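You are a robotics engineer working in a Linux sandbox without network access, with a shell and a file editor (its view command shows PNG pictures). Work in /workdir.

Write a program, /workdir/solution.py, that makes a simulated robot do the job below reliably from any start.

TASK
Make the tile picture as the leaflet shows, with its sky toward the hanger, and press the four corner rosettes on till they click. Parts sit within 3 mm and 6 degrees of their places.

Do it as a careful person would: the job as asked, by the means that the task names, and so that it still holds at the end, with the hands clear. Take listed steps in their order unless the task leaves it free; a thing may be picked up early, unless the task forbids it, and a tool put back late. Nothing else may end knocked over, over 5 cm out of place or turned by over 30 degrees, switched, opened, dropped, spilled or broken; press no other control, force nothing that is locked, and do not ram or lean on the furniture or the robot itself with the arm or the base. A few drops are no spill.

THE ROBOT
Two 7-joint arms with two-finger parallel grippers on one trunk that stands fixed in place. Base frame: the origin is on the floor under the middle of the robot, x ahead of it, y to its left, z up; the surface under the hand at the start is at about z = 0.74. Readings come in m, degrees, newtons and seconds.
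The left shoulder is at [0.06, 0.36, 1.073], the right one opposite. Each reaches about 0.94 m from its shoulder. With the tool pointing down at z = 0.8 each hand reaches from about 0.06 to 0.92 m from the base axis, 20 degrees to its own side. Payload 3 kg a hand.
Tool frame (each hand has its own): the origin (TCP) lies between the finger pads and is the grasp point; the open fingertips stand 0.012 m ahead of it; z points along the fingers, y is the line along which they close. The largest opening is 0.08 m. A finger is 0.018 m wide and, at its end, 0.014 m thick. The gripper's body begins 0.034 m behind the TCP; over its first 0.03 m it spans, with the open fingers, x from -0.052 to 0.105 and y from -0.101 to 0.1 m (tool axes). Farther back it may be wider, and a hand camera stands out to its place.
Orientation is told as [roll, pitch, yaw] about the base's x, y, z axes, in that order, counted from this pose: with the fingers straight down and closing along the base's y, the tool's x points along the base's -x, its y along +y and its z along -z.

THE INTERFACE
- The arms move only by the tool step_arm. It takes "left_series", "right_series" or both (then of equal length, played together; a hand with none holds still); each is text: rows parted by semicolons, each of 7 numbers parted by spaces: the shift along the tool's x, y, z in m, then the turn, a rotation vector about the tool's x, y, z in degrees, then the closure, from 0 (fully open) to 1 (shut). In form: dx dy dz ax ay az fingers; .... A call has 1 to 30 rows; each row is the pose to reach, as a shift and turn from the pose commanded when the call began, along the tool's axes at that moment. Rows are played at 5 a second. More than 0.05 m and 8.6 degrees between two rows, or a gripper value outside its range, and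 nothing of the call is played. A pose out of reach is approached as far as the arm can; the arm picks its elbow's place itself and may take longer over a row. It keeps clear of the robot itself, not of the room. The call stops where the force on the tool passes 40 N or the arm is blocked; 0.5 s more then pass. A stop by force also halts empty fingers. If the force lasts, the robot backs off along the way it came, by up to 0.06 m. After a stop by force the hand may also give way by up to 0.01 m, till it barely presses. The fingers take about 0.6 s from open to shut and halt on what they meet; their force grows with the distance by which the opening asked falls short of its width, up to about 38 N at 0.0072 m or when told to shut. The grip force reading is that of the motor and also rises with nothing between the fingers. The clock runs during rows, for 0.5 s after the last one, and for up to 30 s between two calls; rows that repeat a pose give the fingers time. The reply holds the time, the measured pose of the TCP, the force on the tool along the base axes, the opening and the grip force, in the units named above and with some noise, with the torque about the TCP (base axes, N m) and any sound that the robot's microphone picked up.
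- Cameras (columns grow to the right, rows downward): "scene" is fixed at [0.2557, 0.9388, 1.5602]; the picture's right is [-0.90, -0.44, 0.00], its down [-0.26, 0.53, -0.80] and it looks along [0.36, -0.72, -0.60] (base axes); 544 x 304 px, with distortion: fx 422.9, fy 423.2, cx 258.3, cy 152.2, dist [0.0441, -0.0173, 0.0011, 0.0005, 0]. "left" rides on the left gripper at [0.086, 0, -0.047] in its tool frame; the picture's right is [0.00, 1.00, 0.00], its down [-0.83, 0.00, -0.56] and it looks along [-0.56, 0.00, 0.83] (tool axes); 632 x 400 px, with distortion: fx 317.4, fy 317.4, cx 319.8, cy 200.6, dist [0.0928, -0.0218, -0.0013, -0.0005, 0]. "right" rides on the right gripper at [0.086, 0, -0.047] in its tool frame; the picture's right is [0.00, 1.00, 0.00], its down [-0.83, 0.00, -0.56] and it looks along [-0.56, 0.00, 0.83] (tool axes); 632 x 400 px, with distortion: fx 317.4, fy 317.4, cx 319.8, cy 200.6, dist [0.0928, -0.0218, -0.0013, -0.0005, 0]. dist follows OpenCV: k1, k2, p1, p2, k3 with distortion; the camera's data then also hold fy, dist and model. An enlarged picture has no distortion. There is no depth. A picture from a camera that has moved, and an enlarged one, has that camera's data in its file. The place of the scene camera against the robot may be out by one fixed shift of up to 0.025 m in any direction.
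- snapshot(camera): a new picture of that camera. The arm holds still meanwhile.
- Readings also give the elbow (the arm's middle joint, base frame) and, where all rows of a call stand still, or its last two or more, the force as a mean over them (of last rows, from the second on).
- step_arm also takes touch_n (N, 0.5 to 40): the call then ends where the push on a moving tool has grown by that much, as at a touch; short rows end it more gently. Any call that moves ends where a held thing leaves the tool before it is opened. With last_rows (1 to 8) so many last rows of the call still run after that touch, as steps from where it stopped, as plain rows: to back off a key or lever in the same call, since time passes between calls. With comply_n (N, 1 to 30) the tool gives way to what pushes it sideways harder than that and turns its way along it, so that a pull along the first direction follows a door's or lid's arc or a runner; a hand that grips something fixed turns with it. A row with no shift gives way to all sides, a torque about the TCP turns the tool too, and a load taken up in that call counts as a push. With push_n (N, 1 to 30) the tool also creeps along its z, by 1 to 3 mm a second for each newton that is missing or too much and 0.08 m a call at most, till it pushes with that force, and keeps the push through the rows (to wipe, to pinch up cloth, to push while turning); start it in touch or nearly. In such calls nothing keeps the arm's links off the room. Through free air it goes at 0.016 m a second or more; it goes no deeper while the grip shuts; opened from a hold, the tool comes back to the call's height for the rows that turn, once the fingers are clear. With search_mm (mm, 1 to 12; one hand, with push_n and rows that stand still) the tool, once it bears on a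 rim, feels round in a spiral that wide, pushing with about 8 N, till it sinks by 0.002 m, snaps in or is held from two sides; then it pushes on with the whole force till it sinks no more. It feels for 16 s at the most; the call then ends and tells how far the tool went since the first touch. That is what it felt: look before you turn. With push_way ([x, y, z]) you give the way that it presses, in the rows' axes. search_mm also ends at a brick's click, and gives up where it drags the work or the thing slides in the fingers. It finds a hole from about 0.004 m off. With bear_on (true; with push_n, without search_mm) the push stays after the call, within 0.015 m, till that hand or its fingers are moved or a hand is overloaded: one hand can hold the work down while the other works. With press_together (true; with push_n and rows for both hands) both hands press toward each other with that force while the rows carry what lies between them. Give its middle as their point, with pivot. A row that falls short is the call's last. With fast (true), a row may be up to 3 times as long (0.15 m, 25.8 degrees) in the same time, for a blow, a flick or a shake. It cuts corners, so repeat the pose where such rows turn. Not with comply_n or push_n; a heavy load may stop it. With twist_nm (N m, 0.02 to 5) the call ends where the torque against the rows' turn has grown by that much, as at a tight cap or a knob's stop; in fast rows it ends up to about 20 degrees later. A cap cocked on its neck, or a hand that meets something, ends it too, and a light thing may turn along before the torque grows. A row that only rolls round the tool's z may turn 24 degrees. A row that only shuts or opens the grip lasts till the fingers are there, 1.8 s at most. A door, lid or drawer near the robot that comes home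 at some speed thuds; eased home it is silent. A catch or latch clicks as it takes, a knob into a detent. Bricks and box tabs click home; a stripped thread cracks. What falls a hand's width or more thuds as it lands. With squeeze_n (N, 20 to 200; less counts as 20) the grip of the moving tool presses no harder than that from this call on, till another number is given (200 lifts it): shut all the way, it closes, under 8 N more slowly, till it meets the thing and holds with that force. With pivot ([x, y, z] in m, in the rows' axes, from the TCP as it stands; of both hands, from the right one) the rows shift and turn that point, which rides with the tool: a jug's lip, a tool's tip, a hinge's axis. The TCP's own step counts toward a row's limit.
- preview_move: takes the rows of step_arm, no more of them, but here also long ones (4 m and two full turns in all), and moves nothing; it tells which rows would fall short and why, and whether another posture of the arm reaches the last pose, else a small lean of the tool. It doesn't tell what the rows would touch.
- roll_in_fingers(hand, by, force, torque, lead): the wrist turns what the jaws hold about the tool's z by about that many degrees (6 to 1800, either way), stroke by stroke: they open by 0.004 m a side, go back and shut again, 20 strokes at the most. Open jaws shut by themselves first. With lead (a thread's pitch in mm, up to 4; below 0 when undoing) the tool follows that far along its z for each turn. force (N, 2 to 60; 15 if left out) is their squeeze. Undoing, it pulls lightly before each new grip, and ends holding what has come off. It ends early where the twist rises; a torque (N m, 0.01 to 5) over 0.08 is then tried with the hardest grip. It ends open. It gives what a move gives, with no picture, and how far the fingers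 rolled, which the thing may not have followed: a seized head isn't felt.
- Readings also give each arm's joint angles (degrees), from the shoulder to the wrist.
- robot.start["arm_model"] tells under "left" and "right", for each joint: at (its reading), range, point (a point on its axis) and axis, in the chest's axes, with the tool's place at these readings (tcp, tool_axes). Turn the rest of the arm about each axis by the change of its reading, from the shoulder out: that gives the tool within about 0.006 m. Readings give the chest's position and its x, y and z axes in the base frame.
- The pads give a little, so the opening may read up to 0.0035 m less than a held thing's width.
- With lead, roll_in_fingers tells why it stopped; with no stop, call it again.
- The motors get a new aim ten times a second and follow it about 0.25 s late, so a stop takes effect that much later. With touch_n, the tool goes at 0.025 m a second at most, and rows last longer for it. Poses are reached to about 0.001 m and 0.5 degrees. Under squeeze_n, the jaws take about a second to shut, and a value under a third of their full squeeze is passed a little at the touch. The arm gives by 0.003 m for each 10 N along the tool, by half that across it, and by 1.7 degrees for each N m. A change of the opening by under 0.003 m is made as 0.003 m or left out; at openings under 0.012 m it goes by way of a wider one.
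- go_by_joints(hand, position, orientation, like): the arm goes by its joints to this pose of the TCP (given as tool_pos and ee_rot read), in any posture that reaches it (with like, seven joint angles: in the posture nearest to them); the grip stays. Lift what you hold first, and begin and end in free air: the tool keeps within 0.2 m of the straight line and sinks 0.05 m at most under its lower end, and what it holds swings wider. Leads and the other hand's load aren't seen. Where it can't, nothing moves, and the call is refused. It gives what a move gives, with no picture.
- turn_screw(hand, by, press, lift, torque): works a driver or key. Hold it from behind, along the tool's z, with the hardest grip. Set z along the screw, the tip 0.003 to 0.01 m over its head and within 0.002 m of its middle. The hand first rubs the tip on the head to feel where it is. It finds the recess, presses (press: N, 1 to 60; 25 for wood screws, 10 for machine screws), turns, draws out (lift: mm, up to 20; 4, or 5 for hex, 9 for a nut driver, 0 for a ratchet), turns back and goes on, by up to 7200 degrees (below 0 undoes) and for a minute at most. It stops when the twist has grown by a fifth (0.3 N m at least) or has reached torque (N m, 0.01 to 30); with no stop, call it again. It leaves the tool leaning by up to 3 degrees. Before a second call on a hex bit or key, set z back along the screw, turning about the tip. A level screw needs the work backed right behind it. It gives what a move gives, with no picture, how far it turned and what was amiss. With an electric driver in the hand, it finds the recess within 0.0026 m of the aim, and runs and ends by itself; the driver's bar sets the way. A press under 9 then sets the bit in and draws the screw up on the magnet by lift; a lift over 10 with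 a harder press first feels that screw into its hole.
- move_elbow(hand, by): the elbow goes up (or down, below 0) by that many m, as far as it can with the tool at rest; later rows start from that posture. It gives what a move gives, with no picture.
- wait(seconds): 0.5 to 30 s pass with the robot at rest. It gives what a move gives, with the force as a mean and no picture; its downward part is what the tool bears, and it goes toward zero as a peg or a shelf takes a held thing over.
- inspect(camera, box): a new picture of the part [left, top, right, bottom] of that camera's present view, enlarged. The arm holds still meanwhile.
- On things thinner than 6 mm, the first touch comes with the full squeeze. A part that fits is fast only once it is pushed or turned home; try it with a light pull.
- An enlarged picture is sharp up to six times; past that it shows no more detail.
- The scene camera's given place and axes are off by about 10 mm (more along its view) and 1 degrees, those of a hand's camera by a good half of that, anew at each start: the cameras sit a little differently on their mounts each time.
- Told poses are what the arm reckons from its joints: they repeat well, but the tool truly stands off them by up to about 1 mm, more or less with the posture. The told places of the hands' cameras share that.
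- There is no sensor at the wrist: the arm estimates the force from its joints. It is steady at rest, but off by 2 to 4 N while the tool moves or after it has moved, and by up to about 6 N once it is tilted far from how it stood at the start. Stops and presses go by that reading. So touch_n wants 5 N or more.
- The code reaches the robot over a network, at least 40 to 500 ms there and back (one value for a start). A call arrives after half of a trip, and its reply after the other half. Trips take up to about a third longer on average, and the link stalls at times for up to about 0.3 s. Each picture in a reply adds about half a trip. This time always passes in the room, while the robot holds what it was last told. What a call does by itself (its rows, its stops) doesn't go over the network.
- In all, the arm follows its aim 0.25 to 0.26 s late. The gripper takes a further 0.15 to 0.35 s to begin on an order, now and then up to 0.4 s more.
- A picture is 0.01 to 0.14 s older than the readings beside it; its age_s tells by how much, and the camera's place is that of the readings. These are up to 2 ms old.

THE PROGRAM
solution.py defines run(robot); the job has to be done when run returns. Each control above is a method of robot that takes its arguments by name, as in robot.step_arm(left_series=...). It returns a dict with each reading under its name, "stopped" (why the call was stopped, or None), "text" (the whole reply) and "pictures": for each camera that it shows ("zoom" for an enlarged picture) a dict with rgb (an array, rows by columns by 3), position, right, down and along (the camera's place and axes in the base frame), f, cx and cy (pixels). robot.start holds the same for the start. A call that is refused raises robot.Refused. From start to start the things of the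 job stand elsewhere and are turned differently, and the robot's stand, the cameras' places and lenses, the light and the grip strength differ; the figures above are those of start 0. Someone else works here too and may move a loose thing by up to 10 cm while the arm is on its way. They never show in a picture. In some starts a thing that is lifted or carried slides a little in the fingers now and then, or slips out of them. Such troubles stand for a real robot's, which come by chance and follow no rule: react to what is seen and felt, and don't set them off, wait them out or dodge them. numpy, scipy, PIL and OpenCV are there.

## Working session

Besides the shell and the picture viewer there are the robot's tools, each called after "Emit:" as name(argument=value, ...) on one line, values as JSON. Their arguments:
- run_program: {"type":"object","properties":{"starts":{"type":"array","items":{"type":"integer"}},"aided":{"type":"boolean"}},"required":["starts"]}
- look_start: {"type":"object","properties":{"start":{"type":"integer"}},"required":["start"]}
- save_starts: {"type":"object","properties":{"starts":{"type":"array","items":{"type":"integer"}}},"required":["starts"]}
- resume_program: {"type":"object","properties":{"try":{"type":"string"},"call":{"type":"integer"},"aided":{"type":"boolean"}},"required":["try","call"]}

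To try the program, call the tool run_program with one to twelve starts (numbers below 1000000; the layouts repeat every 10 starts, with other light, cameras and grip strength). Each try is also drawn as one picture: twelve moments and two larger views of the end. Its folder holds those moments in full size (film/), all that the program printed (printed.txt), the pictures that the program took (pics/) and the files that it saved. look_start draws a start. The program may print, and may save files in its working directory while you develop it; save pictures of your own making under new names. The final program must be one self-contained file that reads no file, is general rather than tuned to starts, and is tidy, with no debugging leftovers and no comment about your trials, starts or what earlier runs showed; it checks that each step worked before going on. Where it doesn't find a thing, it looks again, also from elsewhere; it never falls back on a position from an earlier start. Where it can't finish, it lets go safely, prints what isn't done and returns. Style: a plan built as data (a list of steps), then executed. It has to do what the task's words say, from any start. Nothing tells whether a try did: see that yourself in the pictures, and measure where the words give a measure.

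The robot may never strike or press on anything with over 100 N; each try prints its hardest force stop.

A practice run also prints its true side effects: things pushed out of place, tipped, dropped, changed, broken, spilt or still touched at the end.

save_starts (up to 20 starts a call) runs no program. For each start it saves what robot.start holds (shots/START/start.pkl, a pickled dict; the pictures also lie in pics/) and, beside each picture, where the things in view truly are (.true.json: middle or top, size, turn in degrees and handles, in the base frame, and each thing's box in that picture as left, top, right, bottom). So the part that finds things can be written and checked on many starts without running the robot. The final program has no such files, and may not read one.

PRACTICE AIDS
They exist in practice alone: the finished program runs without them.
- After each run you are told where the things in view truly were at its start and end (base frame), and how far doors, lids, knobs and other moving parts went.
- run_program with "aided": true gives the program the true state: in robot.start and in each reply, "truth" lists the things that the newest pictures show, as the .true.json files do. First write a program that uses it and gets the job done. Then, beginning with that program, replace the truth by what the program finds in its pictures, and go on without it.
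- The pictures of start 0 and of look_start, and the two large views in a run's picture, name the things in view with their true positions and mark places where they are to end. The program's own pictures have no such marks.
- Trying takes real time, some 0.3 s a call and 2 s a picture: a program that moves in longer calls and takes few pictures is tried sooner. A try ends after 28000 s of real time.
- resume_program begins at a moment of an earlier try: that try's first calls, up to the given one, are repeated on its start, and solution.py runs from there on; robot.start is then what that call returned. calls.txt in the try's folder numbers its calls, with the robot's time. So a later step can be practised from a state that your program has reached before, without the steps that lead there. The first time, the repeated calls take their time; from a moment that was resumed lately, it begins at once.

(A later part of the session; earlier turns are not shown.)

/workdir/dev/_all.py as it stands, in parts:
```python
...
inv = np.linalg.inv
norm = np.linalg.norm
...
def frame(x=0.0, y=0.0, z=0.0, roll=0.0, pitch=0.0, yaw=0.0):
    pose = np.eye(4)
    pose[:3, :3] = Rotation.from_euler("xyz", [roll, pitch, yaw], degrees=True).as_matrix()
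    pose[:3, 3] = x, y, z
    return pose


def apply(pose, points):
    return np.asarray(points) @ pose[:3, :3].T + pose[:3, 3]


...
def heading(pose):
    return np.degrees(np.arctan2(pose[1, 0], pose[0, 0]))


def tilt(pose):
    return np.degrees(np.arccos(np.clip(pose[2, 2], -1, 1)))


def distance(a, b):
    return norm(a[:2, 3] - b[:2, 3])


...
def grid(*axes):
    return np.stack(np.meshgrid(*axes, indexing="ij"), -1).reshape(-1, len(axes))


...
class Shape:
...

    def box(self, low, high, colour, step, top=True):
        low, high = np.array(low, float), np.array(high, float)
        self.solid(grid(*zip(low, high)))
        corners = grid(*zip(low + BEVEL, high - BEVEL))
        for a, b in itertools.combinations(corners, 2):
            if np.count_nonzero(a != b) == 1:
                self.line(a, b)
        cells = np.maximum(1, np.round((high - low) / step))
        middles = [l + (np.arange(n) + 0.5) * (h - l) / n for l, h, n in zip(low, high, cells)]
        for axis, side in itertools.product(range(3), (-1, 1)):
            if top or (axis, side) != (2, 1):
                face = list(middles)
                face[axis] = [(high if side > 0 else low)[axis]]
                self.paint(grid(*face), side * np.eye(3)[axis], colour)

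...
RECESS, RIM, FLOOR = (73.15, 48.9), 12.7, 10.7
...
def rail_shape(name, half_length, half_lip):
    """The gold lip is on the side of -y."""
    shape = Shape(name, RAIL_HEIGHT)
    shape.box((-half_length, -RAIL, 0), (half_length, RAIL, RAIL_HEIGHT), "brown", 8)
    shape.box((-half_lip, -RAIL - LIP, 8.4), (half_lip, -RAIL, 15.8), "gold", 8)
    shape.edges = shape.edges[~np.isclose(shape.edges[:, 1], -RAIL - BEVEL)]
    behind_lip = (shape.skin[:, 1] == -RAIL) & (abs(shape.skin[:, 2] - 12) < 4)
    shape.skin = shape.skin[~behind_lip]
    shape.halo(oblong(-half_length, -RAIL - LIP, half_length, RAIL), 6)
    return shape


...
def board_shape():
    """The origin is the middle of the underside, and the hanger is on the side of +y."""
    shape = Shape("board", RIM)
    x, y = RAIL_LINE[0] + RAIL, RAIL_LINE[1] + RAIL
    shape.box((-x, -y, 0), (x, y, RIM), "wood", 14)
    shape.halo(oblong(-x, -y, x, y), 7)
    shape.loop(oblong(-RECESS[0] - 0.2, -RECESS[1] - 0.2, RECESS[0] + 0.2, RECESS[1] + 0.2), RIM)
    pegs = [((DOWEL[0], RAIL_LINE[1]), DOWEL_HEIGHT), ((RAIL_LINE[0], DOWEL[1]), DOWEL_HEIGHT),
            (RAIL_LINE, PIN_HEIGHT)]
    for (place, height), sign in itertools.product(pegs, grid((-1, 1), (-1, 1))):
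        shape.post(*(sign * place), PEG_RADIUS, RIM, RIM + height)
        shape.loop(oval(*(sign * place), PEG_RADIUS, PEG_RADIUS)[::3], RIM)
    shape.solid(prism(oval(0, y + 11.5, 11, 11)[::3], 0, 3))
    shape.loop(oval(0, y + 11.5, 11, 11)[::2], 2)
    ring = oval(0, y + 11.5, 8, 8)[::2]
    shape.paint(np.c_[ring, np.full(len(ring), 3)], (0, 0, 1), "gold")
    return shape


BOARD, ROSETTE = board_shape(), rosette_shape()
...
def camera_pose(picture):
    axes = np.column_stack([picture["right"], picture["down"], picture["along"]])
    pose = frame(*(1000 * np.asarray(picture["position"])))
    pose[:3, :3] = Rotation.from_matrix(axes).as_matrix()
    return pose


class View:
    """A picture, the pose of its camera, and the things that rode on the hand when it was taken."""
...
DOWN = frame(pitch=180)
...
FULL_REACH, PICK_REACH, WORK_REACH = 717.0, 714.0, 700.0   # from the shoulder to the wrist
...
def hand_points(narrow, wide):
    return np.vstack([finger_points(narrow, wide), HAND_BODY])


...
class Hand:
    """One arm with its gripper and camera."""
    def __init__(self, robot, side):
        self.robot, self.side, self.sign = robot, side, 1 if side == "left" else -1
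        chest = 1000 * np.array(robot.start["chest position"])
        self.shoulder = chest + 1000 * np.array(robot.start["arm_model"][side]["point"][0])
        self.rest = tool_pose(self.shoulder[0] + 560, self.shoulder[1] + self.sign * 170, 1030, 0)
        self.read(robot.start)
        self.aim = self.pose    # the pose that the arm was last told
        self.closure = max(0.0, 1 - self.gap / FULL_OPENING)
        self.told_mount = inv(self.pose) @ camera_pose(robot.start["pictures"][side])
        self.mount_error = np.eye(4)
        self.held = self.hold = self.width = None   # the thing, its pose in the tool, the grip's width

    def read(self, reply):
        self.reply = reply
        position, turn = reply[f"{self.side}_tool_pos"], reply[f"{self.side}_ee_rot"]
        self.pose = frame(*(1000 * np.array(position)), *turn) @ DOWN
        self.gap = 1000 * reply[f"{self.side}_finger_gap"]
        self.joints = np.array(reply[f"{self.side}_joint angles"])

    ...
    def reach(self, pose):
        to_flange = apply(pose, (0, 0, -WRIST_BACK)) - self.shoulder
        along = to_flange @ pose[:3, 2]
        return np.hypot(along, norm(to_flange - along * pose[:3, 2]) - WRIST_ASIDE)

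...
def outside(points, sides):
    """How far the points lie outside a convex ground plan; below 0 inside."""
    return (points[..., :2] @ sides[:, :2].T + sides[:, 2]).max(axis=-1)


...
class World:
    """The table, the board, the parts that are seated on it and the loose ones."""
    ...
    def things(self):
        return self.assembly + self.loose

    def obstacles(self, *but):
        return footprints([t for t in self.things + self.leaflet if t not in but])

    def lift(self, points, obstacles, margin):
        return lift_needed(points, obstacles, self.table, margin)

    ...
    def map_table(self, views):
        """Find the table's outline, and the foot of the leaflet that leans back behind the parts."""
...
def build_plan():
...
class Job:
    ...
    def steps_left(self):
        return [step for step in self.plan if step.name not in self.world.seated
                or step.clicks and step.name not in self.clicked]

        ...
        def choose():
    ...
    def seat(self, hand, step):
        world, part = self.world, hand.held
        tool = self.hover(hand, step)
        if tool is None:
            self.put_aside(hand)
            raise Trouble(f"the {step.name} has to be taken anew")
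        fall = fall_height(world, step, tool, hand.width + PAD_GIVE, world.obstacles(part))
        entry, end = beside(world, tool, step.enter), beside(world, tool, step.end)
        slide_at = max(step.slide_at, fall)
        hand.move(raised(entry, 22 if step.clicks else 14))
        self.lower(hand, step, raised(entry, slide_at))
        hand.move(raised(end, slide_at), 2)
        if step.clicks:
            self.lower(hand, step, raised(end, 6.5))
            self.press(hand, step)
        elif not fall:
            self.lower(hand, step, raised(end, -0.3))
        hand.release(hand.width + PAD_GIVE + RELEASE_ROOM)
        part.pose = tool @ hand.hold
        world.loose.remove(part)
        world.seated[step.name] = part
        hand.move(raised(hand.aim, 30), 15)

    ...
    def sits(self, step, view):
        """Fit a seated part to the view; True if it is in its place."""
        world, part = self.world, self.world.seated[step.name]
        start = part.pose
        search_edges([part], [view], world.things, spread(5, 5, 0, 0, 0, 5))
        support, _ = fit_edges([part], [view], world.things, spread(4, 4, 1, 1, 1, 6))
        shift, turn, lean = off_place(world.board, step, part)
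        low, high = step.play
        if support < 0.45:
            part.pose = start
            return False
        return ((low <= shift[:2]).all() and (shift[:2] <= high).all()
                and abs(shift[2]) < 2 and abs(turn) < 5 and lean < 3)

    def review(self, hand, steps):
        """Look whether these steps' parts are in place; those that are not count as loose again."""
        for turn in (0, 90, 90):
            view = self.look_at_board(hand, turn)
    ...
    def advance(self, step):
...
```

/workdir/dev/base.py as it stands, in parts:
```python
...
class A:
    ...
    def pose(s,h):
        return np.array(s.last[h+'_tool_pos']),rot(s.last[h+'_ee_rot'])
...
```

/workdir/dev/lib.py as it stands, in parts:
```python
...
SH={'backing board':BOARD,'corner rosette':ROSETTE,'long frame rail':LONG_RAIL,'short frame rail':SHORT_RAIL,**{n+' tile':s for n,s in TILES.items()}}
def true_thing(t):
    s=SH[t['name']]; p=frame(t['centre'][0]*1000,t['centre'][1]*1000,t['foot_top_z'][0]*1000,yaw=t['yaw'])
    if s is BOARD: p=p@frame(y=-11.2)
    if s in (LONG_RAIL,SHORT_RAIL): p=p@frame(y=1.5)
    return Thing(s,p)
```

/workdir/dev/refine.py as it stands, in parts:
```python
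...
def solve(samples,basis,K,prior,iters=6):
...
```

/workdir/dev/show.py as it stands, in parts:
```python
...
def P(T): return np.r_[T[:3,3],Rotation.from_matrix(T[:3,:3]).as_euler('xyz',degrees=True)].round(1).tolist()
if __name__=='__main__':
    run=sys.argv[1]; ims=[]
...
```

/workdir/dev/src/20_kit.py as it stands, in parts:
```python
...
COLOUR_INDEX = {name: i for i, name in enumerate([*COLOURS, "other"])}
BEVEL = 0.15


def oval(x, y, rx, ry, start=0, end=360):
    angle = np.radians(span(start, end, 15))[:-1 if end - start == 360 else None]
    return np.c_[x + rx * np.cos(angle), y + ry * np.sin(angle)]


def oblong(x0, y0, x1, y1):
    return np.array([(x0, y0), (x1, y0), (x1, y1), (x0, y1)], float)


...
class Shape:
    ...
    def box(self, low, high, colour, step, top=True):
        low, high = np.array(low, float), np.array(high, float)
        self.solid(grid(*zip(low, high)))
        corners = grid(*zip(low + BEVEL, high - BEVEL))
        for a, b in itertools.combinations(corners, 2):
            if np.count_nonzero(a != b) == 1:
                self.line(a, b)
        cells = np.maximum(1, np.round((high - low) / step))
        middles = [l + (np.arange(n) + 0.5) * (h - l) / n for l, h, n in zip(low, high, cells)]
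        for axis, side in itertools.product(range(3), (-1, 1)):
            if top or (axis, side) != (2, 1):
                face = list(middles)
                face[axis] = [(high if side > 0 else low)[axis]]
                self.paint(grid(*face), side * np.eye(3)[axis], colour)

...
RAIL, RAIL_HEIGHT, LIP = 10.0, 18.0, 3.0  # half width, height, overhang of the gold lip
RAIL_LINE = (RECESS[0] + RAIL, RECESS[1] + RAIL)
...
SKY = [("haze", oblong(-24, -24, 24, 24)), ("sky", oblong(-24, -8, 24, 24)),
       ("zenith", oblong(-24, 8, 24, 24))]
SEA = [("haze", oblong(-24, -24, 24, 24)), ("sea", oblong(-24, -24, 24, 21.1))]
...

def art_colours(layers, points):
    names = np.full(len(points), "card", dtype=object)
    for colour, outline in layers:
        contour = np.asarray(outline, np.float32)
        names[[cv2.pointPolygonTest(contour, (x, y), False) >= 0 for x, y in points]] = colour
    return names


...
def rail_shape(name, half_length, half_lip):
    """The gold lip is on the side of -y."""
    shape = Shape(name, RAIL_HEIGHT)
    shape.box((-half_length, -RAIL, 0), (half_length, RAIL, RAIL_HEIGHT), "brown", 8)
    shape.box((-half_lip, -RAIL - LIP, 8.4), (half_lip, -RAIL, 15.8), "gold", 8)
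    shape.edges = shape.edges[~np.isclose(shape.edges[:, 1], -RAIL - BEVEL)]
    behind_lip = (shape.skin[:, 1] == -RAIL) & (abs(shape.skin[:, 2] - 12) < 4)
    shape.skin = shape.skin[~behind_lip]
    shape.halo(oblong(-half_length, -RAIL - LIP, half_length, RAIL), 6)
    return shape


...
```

```bash
cd /workdir/dev; python3 - <<'E'
s=open('src/20_kit.py').read()
a=s.index('SEA = '); b=s.index('def art_colours')
s=s[:a]+'''SEA = [("haze", oblong(-24, -24, 24, 24)), ("sea", oblong(-24, -24, 24, 21))]
ART = {
    "sun": SKY + [("sun", oval(-0.2, -1.4, 18.9, 18.9))],
    "palm": SKY + [
        ("leaf", [(-24, -17.9), (-21, -10.1), (-15.2, -3.4), (-24, -3), (-20, 2.1), (-13.1, 5.1),
                  (-17.6, 10.4), (-11, 11.6), (-5.9, 10.9), (-4.9, 14.2), (-2.2, 16.4), (1.8, 14),
                  (3.2, 10.4), (7.6, 12.4), (15.9, 11.9), (11, 5.4), (17.8, 3.3), (24, -2.8),
                  (14.8, -3.4), (20.4, -9.8), (24, -17.8), (14.2, -13.2), (4.4, -5.7), (-4.1, -4.9),
                  (-13.6, -12.7)]),
        ("bark", [(-2.4, -24), (3.7, -24), (1.7, -0.8), (-2.4, -1.5)]),
        ("bark", oval(-2.6, -5.1, 3.4, 3.4)), ("bark", oval(3.8, -7, 3.3, 3.3))],
    "cloud": SKY + [("white", oval(-7.6, 7.2, 9.1, 5.4)), ("white", oval(0.8, 9.6, 8.9, 7.9)),
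                    ("white", oval(10.1, 6.7, 8.2, 5))],
    "boat": SEA + [("sand", [(14.9, -24), (24, -24), (24, -4.1)]),
                   ("white", [(-2.7, 17.7), (9.2, -2.6), (-2.5, -2.6)]),
                   ("white", [(-3.8, 12.9), (-3.9, -2.6), (-12.2, -2.6)]),
                   ("bark", [(-14.4, -3.8), (10.8, -3.8), (6, -9.6), (-9.6, -9.6)])],
    "trunk": SEA + [("sand", [(-24, -24), (24, -24), (24, 15.9), (-11.9, 12.4), (-22, 0.7),
                              (-24, -3.8)]),
                    ("bark", [(-7.3, -17.4), (2.8, -17.4), (4.2, 14.1), (3.6, 24), (-2.2, 24),
                              (-2.5, 13)]),
                    ("bark", oval(-13.5, -15.9, 3.1, 3.1)), ("bark", oval(11.8, -13, 3.1, 3.1))],
    "hut": SEA + [("sand", [(-24, -24), (24, -24), (24, 14.5), (-19, 16.4), (-24, 16.1)]),
                  ("red", [(-17, -18.2), (17, -18.2), (17, 5.7), (20.8, 5.7), (0, 21), (-20.8, 5.7),
                           (-17, 5.7)]),
                  ("white", oblong(-4.9, -18.2, 4.9, -0.8))],
}


'''+s[b:]
s=s.replace("BEVEL = 0.15\n","BEVEL = np.array([(0.1, 0.1, 0.55), (-0.1, -0.1, -0.1)])    # a box's edges show this far inside it\n")
s=s.replace("grid(*zip(low + BEVEL, high - BEVEL))","grid(*zip(low + BEVEL[0], high + BEVEL[1]))").replace("-RAIL - BEVEL)]","-RAIL + BEVEL[1, 1])]")
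open('src/20_kit.py','w').write(s)
E
cat > r_board.py <<'E'
from refine import *
names=['top crease x','top crease y','top sil x','top sil y','bottom out','bottom dz','vert','rec near x','rec near y','rec far x','rec far y','rec dz','dowel x','dowel y','line x','line y','peg r flank','peg r foot','peg foot dz','hang y','hang r','hang dz','rec dx','rec dy','peg dx','peg dy']
K=len(names); I={n:i for i,n in enumerate(names)}
def basis(shape,E,eye):
    B=np.zeros((len(E),3,K)); X,Y=RAIL_LINE[0]+RAIL,RAIL_LINE[1]+RAIL
    pegs=np.array([p[:2] for p in shape.posts])
    for i,e in enumerate(E):
        d=norm(pegs-e[:2],axis=1); sx,sy=np.sign(e[:2])
        if d.min()<3.5:
            c=pegs[d.argmin()]; u=(e[:2]-c)/d.min()
            B[i,0,I['dowel x' if abs(c[0])<50 else 'line x']]=sx; B[i,1,I['dowel y' if abs(c[1])<40 else 'line y']]=sy
            B[i,0,I['peg dx']]=B[i,1,I['peg dy']]=1
            if e[5]>.5: B[i,:2,I['peg r flank']]=u
            else: B[i,:2,I['peg r foot']]=u; B[i,2,I['peg foot dz']]=1
        elif e[1]>Y+.2:
            B[i,1,I['hang y']]=1; u=e[:2]-(0,Y+11.5); B[i,:2,I['hang r']]=u/norm(u); B[i,2,I['hang dz']]=1
        else:
            ax=0 if abs(e[4])>.5 else 1; s=(sx,sy)[ax]; facing=s*(eye[ax]-e[ax])>0
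            if abs(e[5])>.5: B[i,:2,I['vert']]=sx,sy
            elif e[2]<2: B[i,ax,I['bottom out']]=s; B[i,2,I['bottom dz']]=1
            elif abs(e[ax])>(X,Y)[ax]-2: B[i,ax,I['top crease x' if facing else 'top sil x']+ax]=s
            else: B[i,ax,I['rec near x' if facing else 'rec far x']+ax]=s; B[i,2,I['rec dz']]=1; B[i,ax,I['rec dx']+ax]=1
    return B
T=[s for s in S if s[2]=='board']
prior=np.full(K,0.5); prior[[2,3]]=0.05
th,sd,poses=solve(T,basis,K,prior,7)
print([(n,round(a,2),round(b,2)) for n,a,b in zip(names,th.tolist(),sd.tolist())])
for s,p in zip(T,poses): print(s[0],s[1],P(p)[2:5],end='; ')
E
export OMP_NUM_THREADS=1 OPENBLAS_NUM_THREADS=1; time python3 r_board.py
```

```text
0 0.42 0.77
1 0.327 0.18
2 0.277 0.05
3 0.244 0.02
4 0.242 0.01
5 0.241 0.01
6 0.241 0.0
[('top crease x', 0.17, 0.09), ('top crease y', 0.02, 0.05), ('top sil x', -0.0, 0.04), ('top sil y', -0.01, 0.03), ('bottom out', 0.1, 0.06), ('bottom dz', 0.6, 0.18), ('vert', -0.04, 0.06), ('rec near x', -0.08, 0.06), ('rec near y', -0.01, 0.04), ('rec far x', 0.1, 0.04), ('rec far y', 0.12, 0.04), ('rec dz', -0.26, 0.05), ('dowel x', -0.01, 0.03), ('dowel y', -0.01, 0.03), ('line x', 0.0, 0.04), ('line y', -0.02, 0.03), ('peg r flank', -0.06, 0.01), ('peg r foot', 0.2, 0.02), ('peg foot dz', 0.11, 0.06), ('hang y', -0.21, 0.06), ('hang r', 0.13, 0.03), ('hang dz', 0.98, 0.12), ('rec dx', 0.01, 0.02), ('rec dy', -0.01, 0.02), ('peg dx', -0.02, 0.02), ('peg dy', -0.02, 0.02)]
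9_0 32 [739.8, 0.0, -0.2]; 9_0 40 [740.0, 0.0, 0.1]; 9_0 64 [740.1, -0.2, 0.1]; 9_0 72 [740.1, 0.0, 0.1]; 9_0 75 [740.3, -0.0, 0.1]; 9_0 77 [740.3, -0.2, 0.0]; 9_0 89 [740.2, -0.0, 0.0]; 9_0 94 [740.1, -0.0, 0.0]; 9_0 102 [740.2, -0.2, 0.1]; 9_0 111 [741.2, -0.0, 0.2]; 9_0 119 [741.3, 0.0, 0.0]; 9_0 126 [741.4, -0.1, 0.2]; 9_0 133 [741.4, 0.0, 0.0]; 9_0 148 [740.1, -0.2, -0.1]; 9_0 153 [740.2, -0.3, 0.1]; 9_0 160 [740.0, -0.1, -0.0]; 9_0 169 [741.4, -0.1, -0.0]; 9_0 176 [741.4, -0.2, 0.1]; 9_0 185 [741.1, -0.3, 0.0]; 9_0 192 [741.3, -0.2, 0.1]; 9_1 55 [739.7, 0.0, -0.0]; 9_1 63 [740.2, 0.2, 0.0]; 9_1 119 [740.4, -0.1, 0.0]; 9_1 127 [740.1, -0.1, 0.0]; 9_1 137 [740.0, 0.1, -0.0]; 9_1 144 [739.9, -0.0, -0.2]; 9_1 166 [740.0, 0.0, -0.0]; 9_1 173 [740.2, 0.2, -0.0]; 9_1 182 [740.6, -0.1, 0.1]; 9_1 189 [740.5, -0.0, -0.1]; 9_1 196 [740.2, -0.0, -0.0]; 9_1 203 [740.3, -0.0, -0.1]; 9_1 205 [740.4, -0.1, 0.1]; 9_1 207 [740.3, 0.1, 0.1]; 8 32 [740.1, -0.0, -0.2]; 8 43 [740.2, 0.0, 0.1]; 8 73 [740.3, -0.1, 0.2]; 8 84 [740.3, 0.0, 0.0]; 8 106 [742.2, 0.0, 0.1]; 8 117 [740.7, 1.0, -0.0]; 8 127 [742.2, 0.1, 0.1]; 8 145 [740.0, -0.1, -0.1]; 8 153 [740.2, -0.1, 0.1]; 8 165 [740.4, -0.1, 0.1]; 8 183 [740.1, 0.0, 0.1]; 8 195 [740.4, 0.0, 0.1]; 8 207 [740.4, -0.0, 0.1]; 8 219 [740.1, -0.1, 0.1]; 8 231 [740.3, -0.0, 0.1]; 8 241 [740.1, -0.2, 0.0]; 8 251 [740.3, 0.2, 0.1]; 8 261 [740.1, 0.0, 0.1]; 8 314 [740.2, -0.0, 0.2]; 8 330 [740.3, 0.0, 0.2]; 8 348 [740.4, -0.0, 0.2]; 8 367 [740.6, -0.2, -0.0]; 8 387 [740.5, -0.0, -0.0]; 8 389 [740.7, -0.2, 0.2]; 
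real	0m9.491s
user	0m9.124s
sys	0m0.304s
```

```bash
cd /workdir/dev; python3 - <<'E'
def sub(f,a,b,n=1):
    s=open(f).read(); assert s.count(a)>=1,(f,a); s=s.replace(a,b) if n==0 else s.replace(a,b,n); open(f,'w').write(s)
K='src/20_kit.py'
sub(K,"BEVEL = np.array([(0.1, 0.1, 0.55), (-0.1, -0.1, -0.1)])    # a box's edges show this far inside it\n","BEVEL = 0.1    # the rounded edges of a box show this far inside it\n")
sub(K,"def box(self, low, high, colour, step, top=True):","def box(self, low, high, colour, step, top=True, undercut=0.45):")
sub(K,"grid(*zip(low + BEVEL[0], high + BEVEL[1]))","grid(*zip(low + BEVEL + (0, 0, undercut), high - BEVEL))")
sub(K,"-RAIL + BEVEL[1, 1])]","-RAIL - BEVEL)]")
sub(K,'"wood", 14)','"wood", 14, undercut=0.9)')
sub(K,'"gold", 8)','"gold", 8, undercut=0)')
sub(K,"RECESS[1] + 0.2), RIM)","RECESS[1] + 0.2), RIM - 0.2)")
sub(K,"y + 11.5","y + 11.3",0)
sub(K,"11, 11)[::2], 2)","11.1, 11.1)[::2], 3)")
J='src/70_job.py'
sub(J,'''        if support < 0.45:
            part.pose = start
            return False
        return ((low <= shift[:2]).all() and (shift[:2] <= high).all()
                and abs(shift[2]) < 2 and abs(turn) < 5 and lean < 3)
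''','''        if support < 0.45:
            part.pose = start
            return False
        if (shift[:2] < low).any() or (shift[:2] > high).any() or abs(shift[2]) > 2 or abs(turn) > 5 or lean > 3:
            return False
        on_board = inv(world.board.pose) @ part.pose
        part.pose = world.board.pose @ frame(*on_board[:2, 3], step.place[2, 3], yaw=heading(on_board))
        return True
''')
sub(J,"        part.pose = tool @ hand.hold\n","        part.pose = world.board.pose @ step.place @ turned\n") if 0 else None
E
cat > mock.py <<'E'
from show import *
import _all as A
from truth import things
class Rob:
    class Refused(Exception): pass
    def __init__(s,start): s.start=start
def make(seed,jitter=0,moves=0,verbose=False,tab=None):
    st=pickle.load(open(f'../shots/{seed%30}/start.pkl','rb')); rng=np.random.default_rng(seed)
    job=Job(Rob(st),build_plan()); w=job.world; ev=[]; job.ev=ev
    vs=[View(st['pictures'][h],camera_pose(st['pictures'][h])) for h in('left','right')]
    T={}
    for k in (0,10,20):
        for t in things(seed%10+k):
            if t['name'] in SH: T[t['name'],tuple(t['centre'])]=true_thing(t)
    T=list(T.values()); assert len(T)==15,len(T)
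    for t in T: t.pose=t.pose@frame(*rng.normal(size=2)*jitter,0,yaw=rng.normal()*jitter)
    w.board=[t for t in T if t.shape is BOARD][0]; w.loose=[t for t in T if t.shape is not BOARD]
    w.map_table(vs); job.calibrated=job.up_to_date=True
    for _ in range(moves):
        for _ in range(100):
            t=T[rng.integers(15)]; a=rng.uniform(0,6.28); r=rng.uniform(40,100); old=t.pose
            t.pose=frame(r*np.cos(a),r*np.sin(a))@t.pose@frame(yaw=rng.uniform(-15,15)); pts=apply(t.pose,t.shape.edges[:,:3])
            far=min(distance(t.pose,frame(*h.shoulder)) for h in job.hands)
            if w.lift(pts,w.obstacles(t),12)<2 and outside(pts,w.table_sides).max()<-10 and far<880 and t.pose[0,3]<915: break
            t.pose=old
    return job
def play(h,poses,**o):
    j=CUR[0]; w=j.world; ob=w.obstacles(h.held) if not getattr(j,'dragging',0) else []
    for p in poses:
        if h.reach(p)>FULL_REACH+1: j.ev.append(f'REACH {h.reach(p):.0f}')
    p=poses[-1]
    if len(poses)>3 and 'touch_n' not in o and not getattr(j,'fine',0):
        for q in poses[1:-1]:
            pts=hand_points(h.gap,h.gap)
            if h.held: pts=np.vstack([pts,apply(h.hold,h.held.shape.edges[::2,:3])])
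            if norm(q[:2,3]-h.aim[:2,3])>8 and norm(q[:2,3]-p[:2,3])>8 and h.held is not None and w.lift(apply(q,pts),ob,0)>1.5: j.ev.append('HIT'); break
    h.aim=h.pose=p; j.calls=getattr(j,'calls',0)+1
    if h.closure<1 and not h.held: h.gap=80*(1-h.closure)
    if h.held: h.held.pose=h.pose@h.hold
CUR=[None]
Hand.play=play; Hand.look=lambda h:None; Hand.heard=lambda h,s:s=='click'
World.confirm=lambda *a,**k:True; Job.measure_hold=lambda *a:None; Job.sits=lambda *a:True
def _survey(j): raise SystemExit
_take=Job.take
def take(j,t,choose):
    def c():
        p=choose()
        if p: p.hand.nextgap=p.grasp.width-.7; j.last=p
        return p
    r=_take(j,t,c)
    if r:
        p=j.last; j.ev.append(f"{t.shape.name.replace(' tile','').replace(' rail','')[:5]}:{p.hand.side[0]}"+(f"/L{tilt(p.grasp.pose@DOWN):.0f}" if tilt(p.grasp.pose@DOWN)>1 else '')+(f"/o{p.opening-p.grasp.width:.0f}" if p.opening-p.grasp.width<12 else ''))
    return r
Job.take=take
def set_opening(h,o):
    h.closure=float(np.clip(1-o/80,0,1)); h.gap=h.nextgap if o==0 else o
Hand.set_opening=set_opening
def go(seed,**k):
    j=make(seed,**k); CUR[0]=j; t0=time.time(); b0=j.world.board.pose; res='OK'
    try:
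        while j.steps_left: j.advance(j.steps_left[0])
    except Trouble as e: res='FAIL '+j.steps_left[0].name+': '+str(e)
    return j,res,time.time()-t0,distance(b0,j.world.board.pose)
if __name__=='__main__':
    for s in eval(sys.argv[1]):
        j,res,t,d=go(s,**eval(sys.argv[2] if len(sys.argv)>2 else '{}'))
        print(s,res,f'{t:.0f}s board {d:.0f}mm',len(j.ev),' '.join(j.ev) if len(sys.argv)<=3 or res!='OK' else '',flush=True)
E
export OMP_NUM_THREADS=1 OPENBLAS_NUM_THREADS=1; (python3 mock.py "range(0,5)" > o0.txt 2>&1 & python3 mock.py "range(5,10)" > o1.txt 2>&1; wait); cat o0.txt o1.txt | cut -c1-420
```

```text
Traceback (most recent call last):
  File "/workdir/dev/mock.py", line 66, in <module>
    j,res,t,d=go(s,**eval(sys.argv[2] if len(sys.argv)>2 else '{}'))
              ~~^^^^^^^^^^^^^^^^^^^^^^^^^^^^^^^^^^^^^^^^^^^^^^^^^^^^
  File "/workdir/dev/mock.py", line 59, in go
    j=make(seed,**k); CUR[0]=j; t0=time.time(); b0=j.world.board.pose; res='OK'
  File "/workdir/dev/mock.py", line 15, in make
    T=list(T.values()); assert len(T)==15,len(T)
                               ^^^^^^^^^^
AssertionError: 16
Traceback (most recent call last):
  File "/workdir/dev/mock.py", line 66, in <module>
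    j,res,t,d=go(s,**eval(sys.argv[2] if len(sys.argv)>2 else '{}'))
              ~~^^^^^^^^^^^^^^^^^^^^^^^^^^^^^^^^^^^^^^^^^^^^^^^^^^^^
  File "/workdir/dev/mock.py", line 59, in go
    j=make(seed,**k); CUR[0]=j; t0=time.time(); b0=j.world.board.pose; res='OK'
  File "/workdir/dev/mock.py", line 15, in make
    T=list(T.values()); assert len(T)==15,len(T)
                               ^^^^^^^^^^
AssertionError: 16
```

```bash
cd /workdir/dev; ls; wc -l src/*; cat src/10_geometry.py src/20_kit.py
```

```text
_all.py
art.py
art_boat.npy
art_cloud.npy
art_hut.npy
art_palm.npy
art_sun.npy
art_trunk.npy
base.py
boardgeo.py
build.sh
c1.pkl
c2.pkl
cal0.pkl
collect.py
leaf.png
leaftop.png
lib.py
m.png
mock.py
mont.py
o0.txt
o1.txt
parts.png
r_board.py
r_tile.py
refine.py
sheet.py
sheet0.png
sheet1.png
sheet2.png
show.py
src
src_v1
t1.py
t_det.py
t_pal.py
tail.py
truth.py
vis.py
   87 src/10_geometry.py
  235 src/20_kit.py
  335 src/30_vision.py
  167 src/40_hands.py
  208 src/50_world.py
  271 src/60_plan.py
  433 src/70_job.py
 1736 total
"""Assemble the framed tile picture in the leaflet's order and click the four rosettes on.

Lengths are in mm and angles in degrees; a pose is a 4x4 matrix in the base frame. A twist is a
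shift (mm) and a rotation vector (radians) along the axes of the pose that it is applied to.
"""
import itertools
from collections import namedtuple
from functools import cached_property

import cv2
import numpy as np
from scipy.spatial import ConvexHull
from scipy.spatial.transform import Rotation

inv = np.linalg.inv
norm = np.linalg.norm


class Trouble(Exception):
    """An attempt went wrong in a way that a new look and a new attempt may mend."""


# ---------------------------------------------------------------- poses

def frame(x=0.0, y=0.0, z=0.0, roll=0.0, pitch=0.0, yaw=0.0):
    pose = np.eye(4)
    pose[:3, :3] = Rotation.from_euler("xyz", [roll, pitch, yaw], degrees=True).as_matrix()
    pose[:3, 3] = x, y, z
    return pose


def apply(pose, points):
    return np.asarray(points) @ pose[:3, :3].T + pose[:3, 3]


def from_twist(twist):
    twist = np.asarray(twist, float)
    pose = np.tile(np.eye(4), twist.shape[:-1] + (1, 1))
    pose[..., :3, :3] = Rotation.from_rotvec(twist[..., 3:]).as_matrix()
    pose[..., :3, 3] = twist[..., :3]
    return pose


def to_twist(pose):
    return np.r_[pose[:3, 3], Rotation.from_matrix(pose[:3, :3]).as_rotvec()]


def adjoint(pose):
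    """Maps a twist along the axes of pose to one about the base's origin."""
    turn = pose[:3, :3]
    return np.block([[turn, np.cross(pose[:3, 3], turn.T).T], [np.zeros((3, 3)), turn]])


def spread(x, y, z, roll, pitch, yaw):
    """Standard deviations or ranges of a twist, given in mm and degrees."""
    return np.maximum(np.r_[x, y, z, np.radians([roll, pitch, yaw])], 1e-6)


def wrap(angle, period=360.0):
    return (angle + period / 2) % period - period / 2


def heading(pose):
    return np.degrees(np.arctan2(pose[1, 0], pose[0, 0]))


def tilt(pose):
    return np.degrees(np.arccos(np.clip(pose[2, 2], -1, 1)))


def distance(a, b):
    return norm(a[:2, 3] - b[:2, 3])


def close_to(a, b, shift, turn):
    twist = to_twist(inv(a) @ b)
    return norm(twist[:3]) < shift and np.degrees(norm(twist[3:])) < turn


def grid(*axes):
    return np.stack(np.meshgrid(*axes, indexing="ij"), -1).reshape(-1, len(axes))


def span(low, high, step):
    return np.linspace(low, high, int(np.ceil((high - low) / step)) + 1)


# ---------------------------------------------------------------- the kit

COLOURS = {
    "table": (85, 140, 140), "wood": (180, 150, 89), "brown": (106, 69, 46),
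    "gold": (138, 110, 34), "card": (130, 134, 116), "zenith": (94, 158, 196),
    "sky": (125, 179, 202), "haze": (157, 196, 206), "sun": (218, 208, 70),
    "leaf": (58, 133, 64), "bark": (118, 84, 52), "white": (206, 213, 202),
    "sea": (56, 150, 150), "sand": (207, 198, 130), "red": (180, 60, 47),
}
COLOUR_INDEX = {name: i for i, name in enumerate([*COLOURS, "other"])}
BEVEL = 0.1    # the rounded edges of a box show this far inside it


def oval(x, y, rx, ry, start=0, end=360):
    angle = np.radians(span(start, end, 15))[:-1 if end - start == 360 else None]
    return np.c_[x + rx * np.cos(angle), y + ry * np.sin(angle)]


def oblong(x0, y0, x1, y1):
    return np.array([(x0, y0), (x1, y0), (x1, y1), (x0, y1)], float)


def prism(outline, z0, z1):
    return np.array([(x, y, z) for z in (z0, z1) for x, y in outline])


class Shape:
    """Convex solids, the edges that show in a picture, and coloured points on the surface."""

    def __init__(self, name, height, symmetry=360):
        self.name, self.height, self.symmetry = name, height, symmetry
        self.solids, self.planes, self.posts = [], [], []
        self.edges = np.zeros((0, 6))   # point, direction
        self.skin = np.zeros((0, 7))    # point, normal, colour index

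    def solid(self, corners):
        self.solids.append(np.asarray(corners, float))
        self.planes.append(np.unique(ConvexHull(corners).equations.round(6), axis=0))

    def line(self, a, b):
        a, b = np.array(a, float), np.array(b, float)
        count = int(np.clip(norm(b - a) / 2, 1, 36))
        along = (np.arange(count)[:, None] + 0.5) / count
        direction = np.tile((b - a) / norm(b - a), (count, 1))
        self.edges = np.vstack([self.edges, np.c_[a + along * (b - a), direction]])

    def loop(self, outline, z):
        for a, b in zip(outline, np.roll(outline, -1, axis=0)):
            self.line((*a, z), (*b, z))

    def paint(self, points, normal, colour):
        index = [COLOUR_INDEX[c] for c in np.broadcast_to(colour, len(points))]
        normals = np.broadcast_to(normal, (len(points), 3))
        self.skin = np.vstack([self.skin, np.c_[points, normals, index]])

    def box(self, low, high, colour, step, top=True, undercut=0.45):
        low, high = np.array(low, float), np.array(high, float)
        self.solid(grid(*zip(low, high)))
        corners = grid(*zip(low + BEVEL + (0, 0, undercut), high - BEVEL))
        for a, b in itertools.combinations(corners, 2):
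            if np.count_nonzero(a != b) == 1:
                self.line(a, b)
        cells = np.maximum(1, np.round((high - low) / step))
        middles = [l + (np.arange(n) + 0.5) * (h - l) / n for l, h, n in zip(low, high, cells)]
        for axis, side in itertools.product(range(3), (-1, 1)):
            if top or (axis, side) != (2, 1):
                face = list(middles)
                face[axis] = [(high if side > 0 else low)[axis]]
                self.paint(grid(*face), side * np.eye(3)[axis], colour)

    def halo(self, outline, count):
        """Points just outside the outline, where none of the shape's own colours should show."""
        for a, b in zip(outline, np.roll(outline, -1, axis=0)):
            out = np.array([b[1] - a[1], a[0] - b[0], 0]) / norm(b - a)
            points = np.c_[a + (np.arange(count)[:, None] + 0.5) / count * (b - a), np.zeros(count)]
            self.paint(points + 3 * out, 0.7 * (out + (0, 0, 1)), "other")
            self.paint(points + 3 * out + (0, 0, self.height), 0.7 * ((0, 0, 1) - out), "other")

    def post(self, x, y, radius, z0, z1):
        self.solid(prism(oval(x, y, radius, radius)[::2], z0, z1))
        self.posts.append((x, y, radius, z0, z1))

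    @cached_property
    def corners(self):
        return np.vstack(self.solids)

    @cached_property
    def radius(self):
        return norm(self.corners[:, :2], axis=1).max()

    def edges_from(self, eye):
        """The fixed edges and the flanks of the round posts as they show from eye."""
        found = [self.edges]
        for x, y, radius, z0, z1 in self.posts:
            across = np.array([y - eye[1], eye[0] - x])
            across *= radius / max(norm(across), 1e-6)
            found.append([(x + side * across[0], y + side * across[1], z, 0, 0, 1)
                          for side in (-1, 1) for z in span(z0 + 1, z1 - 1, 1.5)])
        return np.vstack(found)


TILE, TILE_HEIGHT = 24.0, 10.0            # half side, thickness
RECESS, RIM, FLOOR = (73.15, 48.9), 12.7, 10.7
RAIL, RAIL_HEIGHT, LIP = 10.0, 18.0, 3.0  # half width, height, overhang of the gold lip
RAIL_LINE = (RECESS[0] + RAIL, RECESS[1] + RAIL)
DOWEL = (43.9, 29.35)                     # from the middle of a long and of a short side
PEG_RADIUS, DOWEL_HEIGHT, PIN_HEIGHT = 3.0, 7.7, 10.0
FOOT, FOOT_HEIGHT, HEAD, HEAD_TOP, KNOB_TOP = 9.5, 18.4, 14.0, 28.0, 31.2

SKY = [("haze", oblong(-24, -24, 24, 24)), ("sky", oblong(-24, -8, 24, 24)),
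       ("zenith", oblong(-24, 8, 24, 24))]
SEA = [("haze", oblong(-24, -24, 24, 24)), ("sea", oblong(-24, -24, 24, 21))]
ART = {
    "sun": SKY + [("sun", oval(-0.2, -1.4, 18.9, 18.9))],
    "palm": SKY + [
        ("leaf", [(-24, -17.9), (-21, -10.1), (-15.2, -3.4), (-24, -3), (-20, 2.1), (-13.1, 5.1),
                  (-17.6, 10.4), (-11, 11.6), (-5.9, 10.9), (-4.9, 14.2), (-2.2, 16.4), (1.8, 14),
                  (3.2, 10.4), (7.6, 12.4), (15.9, 11.9), (11, 5.4), (17.8, 3.3), (24, -2.8),
                  (14.8, -3.4), (20.4, -9.8), (24, -17.8), (14.2, -13.2), (4.4, -5.7), (-4.1, -4.9),
                  (-13.6, -12.7)]),
        ("bark", [(-2.4, -24), (3.7, -24), (1.7, -0.8), (-2.4, -1.5)]),
        ("bark", oval(-2.6, -5.1, 3.4, 3.4)), ("bark", oval(3.8, -7, 3.3, 3.3))],
    "cloud": SKY + [("white", oval(-7.6, 7.2, 9.1, 5.4)), ("white", oval(0.8, 9.6, 8.9, 7.9)),
                    ("white", oval(10.1, 6.7, 8.2, 5))],
    "boat": SEA + [("sand", [(14.9, -24), (24, -24), (24, -4.1)]),
                   ("white", [(-2.7, 17.7), (9.2, -2.6), (-2.5, -2.6)]),
                   ("white", [(-3.8, 12.9), (-3.9, -2.6), (-12.2, -2.6)]),
                   ("bark", [(-14.4, -3.8), (10.8, -3.8), (6, -9.6), (-9.6, -9.6)])],
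    "trunk": SEA + [("sand", [(-24, -24), (24, -24), (24, 15.9), (-11.9, 12.4), (-22, 0.7),
                              (-24, -3.8)]),
                    ("bark", [(-7.3, -17.4), (2.8, -17.4), (4.2, 14.1), (3.6, 24), (-2.2, 24),
                              (-2.5, 13)]),
                    ("bark", oval(-13.5, -15.9, 3.1, 3.1)), ("bark", oval(11.8, -13, 3.1, 3.1))],
    "hut": SEA + [("sand", [(-24, -24), (24, -24), (24, 14.5), (-19, 16.4), (-24, 16.1)]),
                  ("red", [(-17, -18.2), (17, -18.2), (17, 5.7), (20.8, 5.7), (0, 21), (-20.8, 5.7),
                           (-17, 5.7)]),
                  ("white", oblong(-4.9, -18.2, 4.9, -0.8))],
}


def art_colours(layers, points):
    names = np.full(len(points), "card", dtype=object)
    for colour, outline in layers:
        contour = np.asarray(outline, np.float32)
        names[[cv2.pointPolygonTest(contour, (x, y), False) >= 0 for x, y in points]] = colour
    return names


def tile_shape(name):
    shape, layers = Shape(name + " tile", TILE_HEIGHT), ART[name]
    for colour, outline in layers:
        if colour not in ("haze", "sky", "zenith"):
            shape.loop(np.asarray(outline, float), TILE_HEIGHT)
    points, across = shape.edges[:, :2], np.cross(shape.edges[:, 3:], (0, 0, 0.5))[:, :2]
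    shows = art_colours(layers, points + across) != art_colours(layers, points - across)
    shape.edges = shape.edges[shows & (abs(points).max(axis=1) < TILE - 1.5)]
    shape.box((-TILE, -TILE, 0), (TILE, TILE, TILE_HEIGHT), "card", 10, top=False)
    shape.halo(oblong(-TILE, -TILE, TILE, TILE), 5)
    points = grid(span(-21.5, 21.5, 4.3), span(-21.5, 21.5, 4.3), [TILE_HEIGHT])
    shape.paint(points, (0, 0, 1), art_colours(layers, points[:, :2]))
    return shape


def rail_shape(name, half_length, half_lip):
    """The gold lip is on the side of -y."""
    shape = Shape(name, RAIL_HEIGHT)
    shape.box((-half_length, -RAIL, 0), (half_length, RAIL, RAIL_HEIGHT), "brown", 8)
    shape.box((-half_lip, -RAIL - LIP, 8.4), (half_lip, -RAIL, 15.8), "gold", 8, undercut=0)
    shape.edges = shape.edges[~np.isclose(shape.edges[:, 1], -RAIL - BEVEL)]
    behind_lip = (shape.skin[:, 1] == -RAIL) & (abs(shape.skin[:, 2] - 12) < 4)
    shape.skin = shape.skin[~behind_lip]
    shape.halo(oblong(-half_length, -RAIL - LIP, half_length, RAIL), 6)
    return shape


def rosette_shape():
    shape = Shape("rosette", HEAD_TOP, symmetry=90)
    shape.box((-FOOT, -FOOT, 0), (FOOT, FOOT, FOOT_HEIGHT), "brown", 7, top=False)
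    shape.post(0, 0, HEAD + 0.2, FOOT_HEIGHT, HEAD_TOP)
    shape.solid(prism(oval(0, 0, 3.2, 3.2)[::3], HEAD_TOP, KNOB_TOP))
    lobes = oval(0, 0, 1, 1) * np.tile([HEAD + 0.45, HEAD - 0.4], 12)[:, None]
    shape.loop(lobes, FOOT_HEIGHT)
    shape.loop(lobes, HEAD_TOP - 0.3)
    for radius in (4, 8, 12):
        ring = oval(0, 0, radius, radius)[::12 // radius + 1]
        shape.paint(np.c_[ring, np.full(len(ring), HEAD_TOP)], (0, 0, 1), "gold")
    ring = np.c_[oval(0, 0, 1, 1)[::2], np.zeros(12)]
    shape.paint(HEAD * ring + (0, 0, 23), ring, "gold")
    shape.halo(oval(0, 0, HEAD, HEAD)[::2], 1)
    return shape


def board_shape():
    """The origin is the middle of the underside, and the hanger is on the side of +y."""
    shape = Shape("board", RIM)
    x, y = RAIL_LINE[0] + RAIL, RAIL_LINE[1] + RAIL
    shape.box((-x, -y, 0), (x, y, RIM), "wood", 14, undercut=0.9)
    shape.halo(oblong(-x, -y, x, y), 7)
    shape.loop(oblong(-RECESS[0] - 0.2, -RECESS[1] - 0.2, RECESS[0] + 0.2, RECESS[1] + 0.2), RIM - 0.2)
    pegs = [((DOWEL[0], RAIL_LINE[1]), DOWEL_HEIGHT), ((RAIL_LINE[0], DOWEL[1]), DOWEL_HEIGHT),
            (RAIL_LINE, PIN_HEIGHT)]
    for (place, height), sign in itertools.product(pegs, grid((-1, 1), (-1, 1))):
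        shape.post(*(sign * place), PEG_RADIUS, RIM, RIM + height)
        shape.loop(oval(*(sign * place), PEG_RADIUS, PEG_RADIUS)[::3], RIM)
    shape.solid(prism(oval(0, y + 11.3, 11, 11)[::3], 0, 3))
    shape.loop(oval(0, y + 11.3, 11.1, 11.1)[::2], 3)
    ring = oval(0, y + 11.3, 8, 8)[::2]
    shape.paint(np.c_[ring, np.full(len(ring), 3)], (0, 0, 1), "gold")
    return shape


BOARD, ROSETTE = board_shape(), rosette_shape()
TILES = {name: tile_shape(name) for name in ART}
LONG_RAIL, SHORT_RAIL = rail_shape("long rail", 72.9, 71.3), rail_shape("short rail", 48.6, 42.6)


def is_tile(shape):
    return shape in TILES.values()


class Thing:
    def __init__(self, shape, pose):
        self.shape, self.pose = shape, pose

    def points(self):
        return apply(self.pose, self.shape.corners)


def shift_group(group, pose):
    """Put the first thing at pose; the others keep their places on it."""
    change = pose @ inv(group[0].pose)
    for thing in group:
        thing.pose = change @ thing.pose
```

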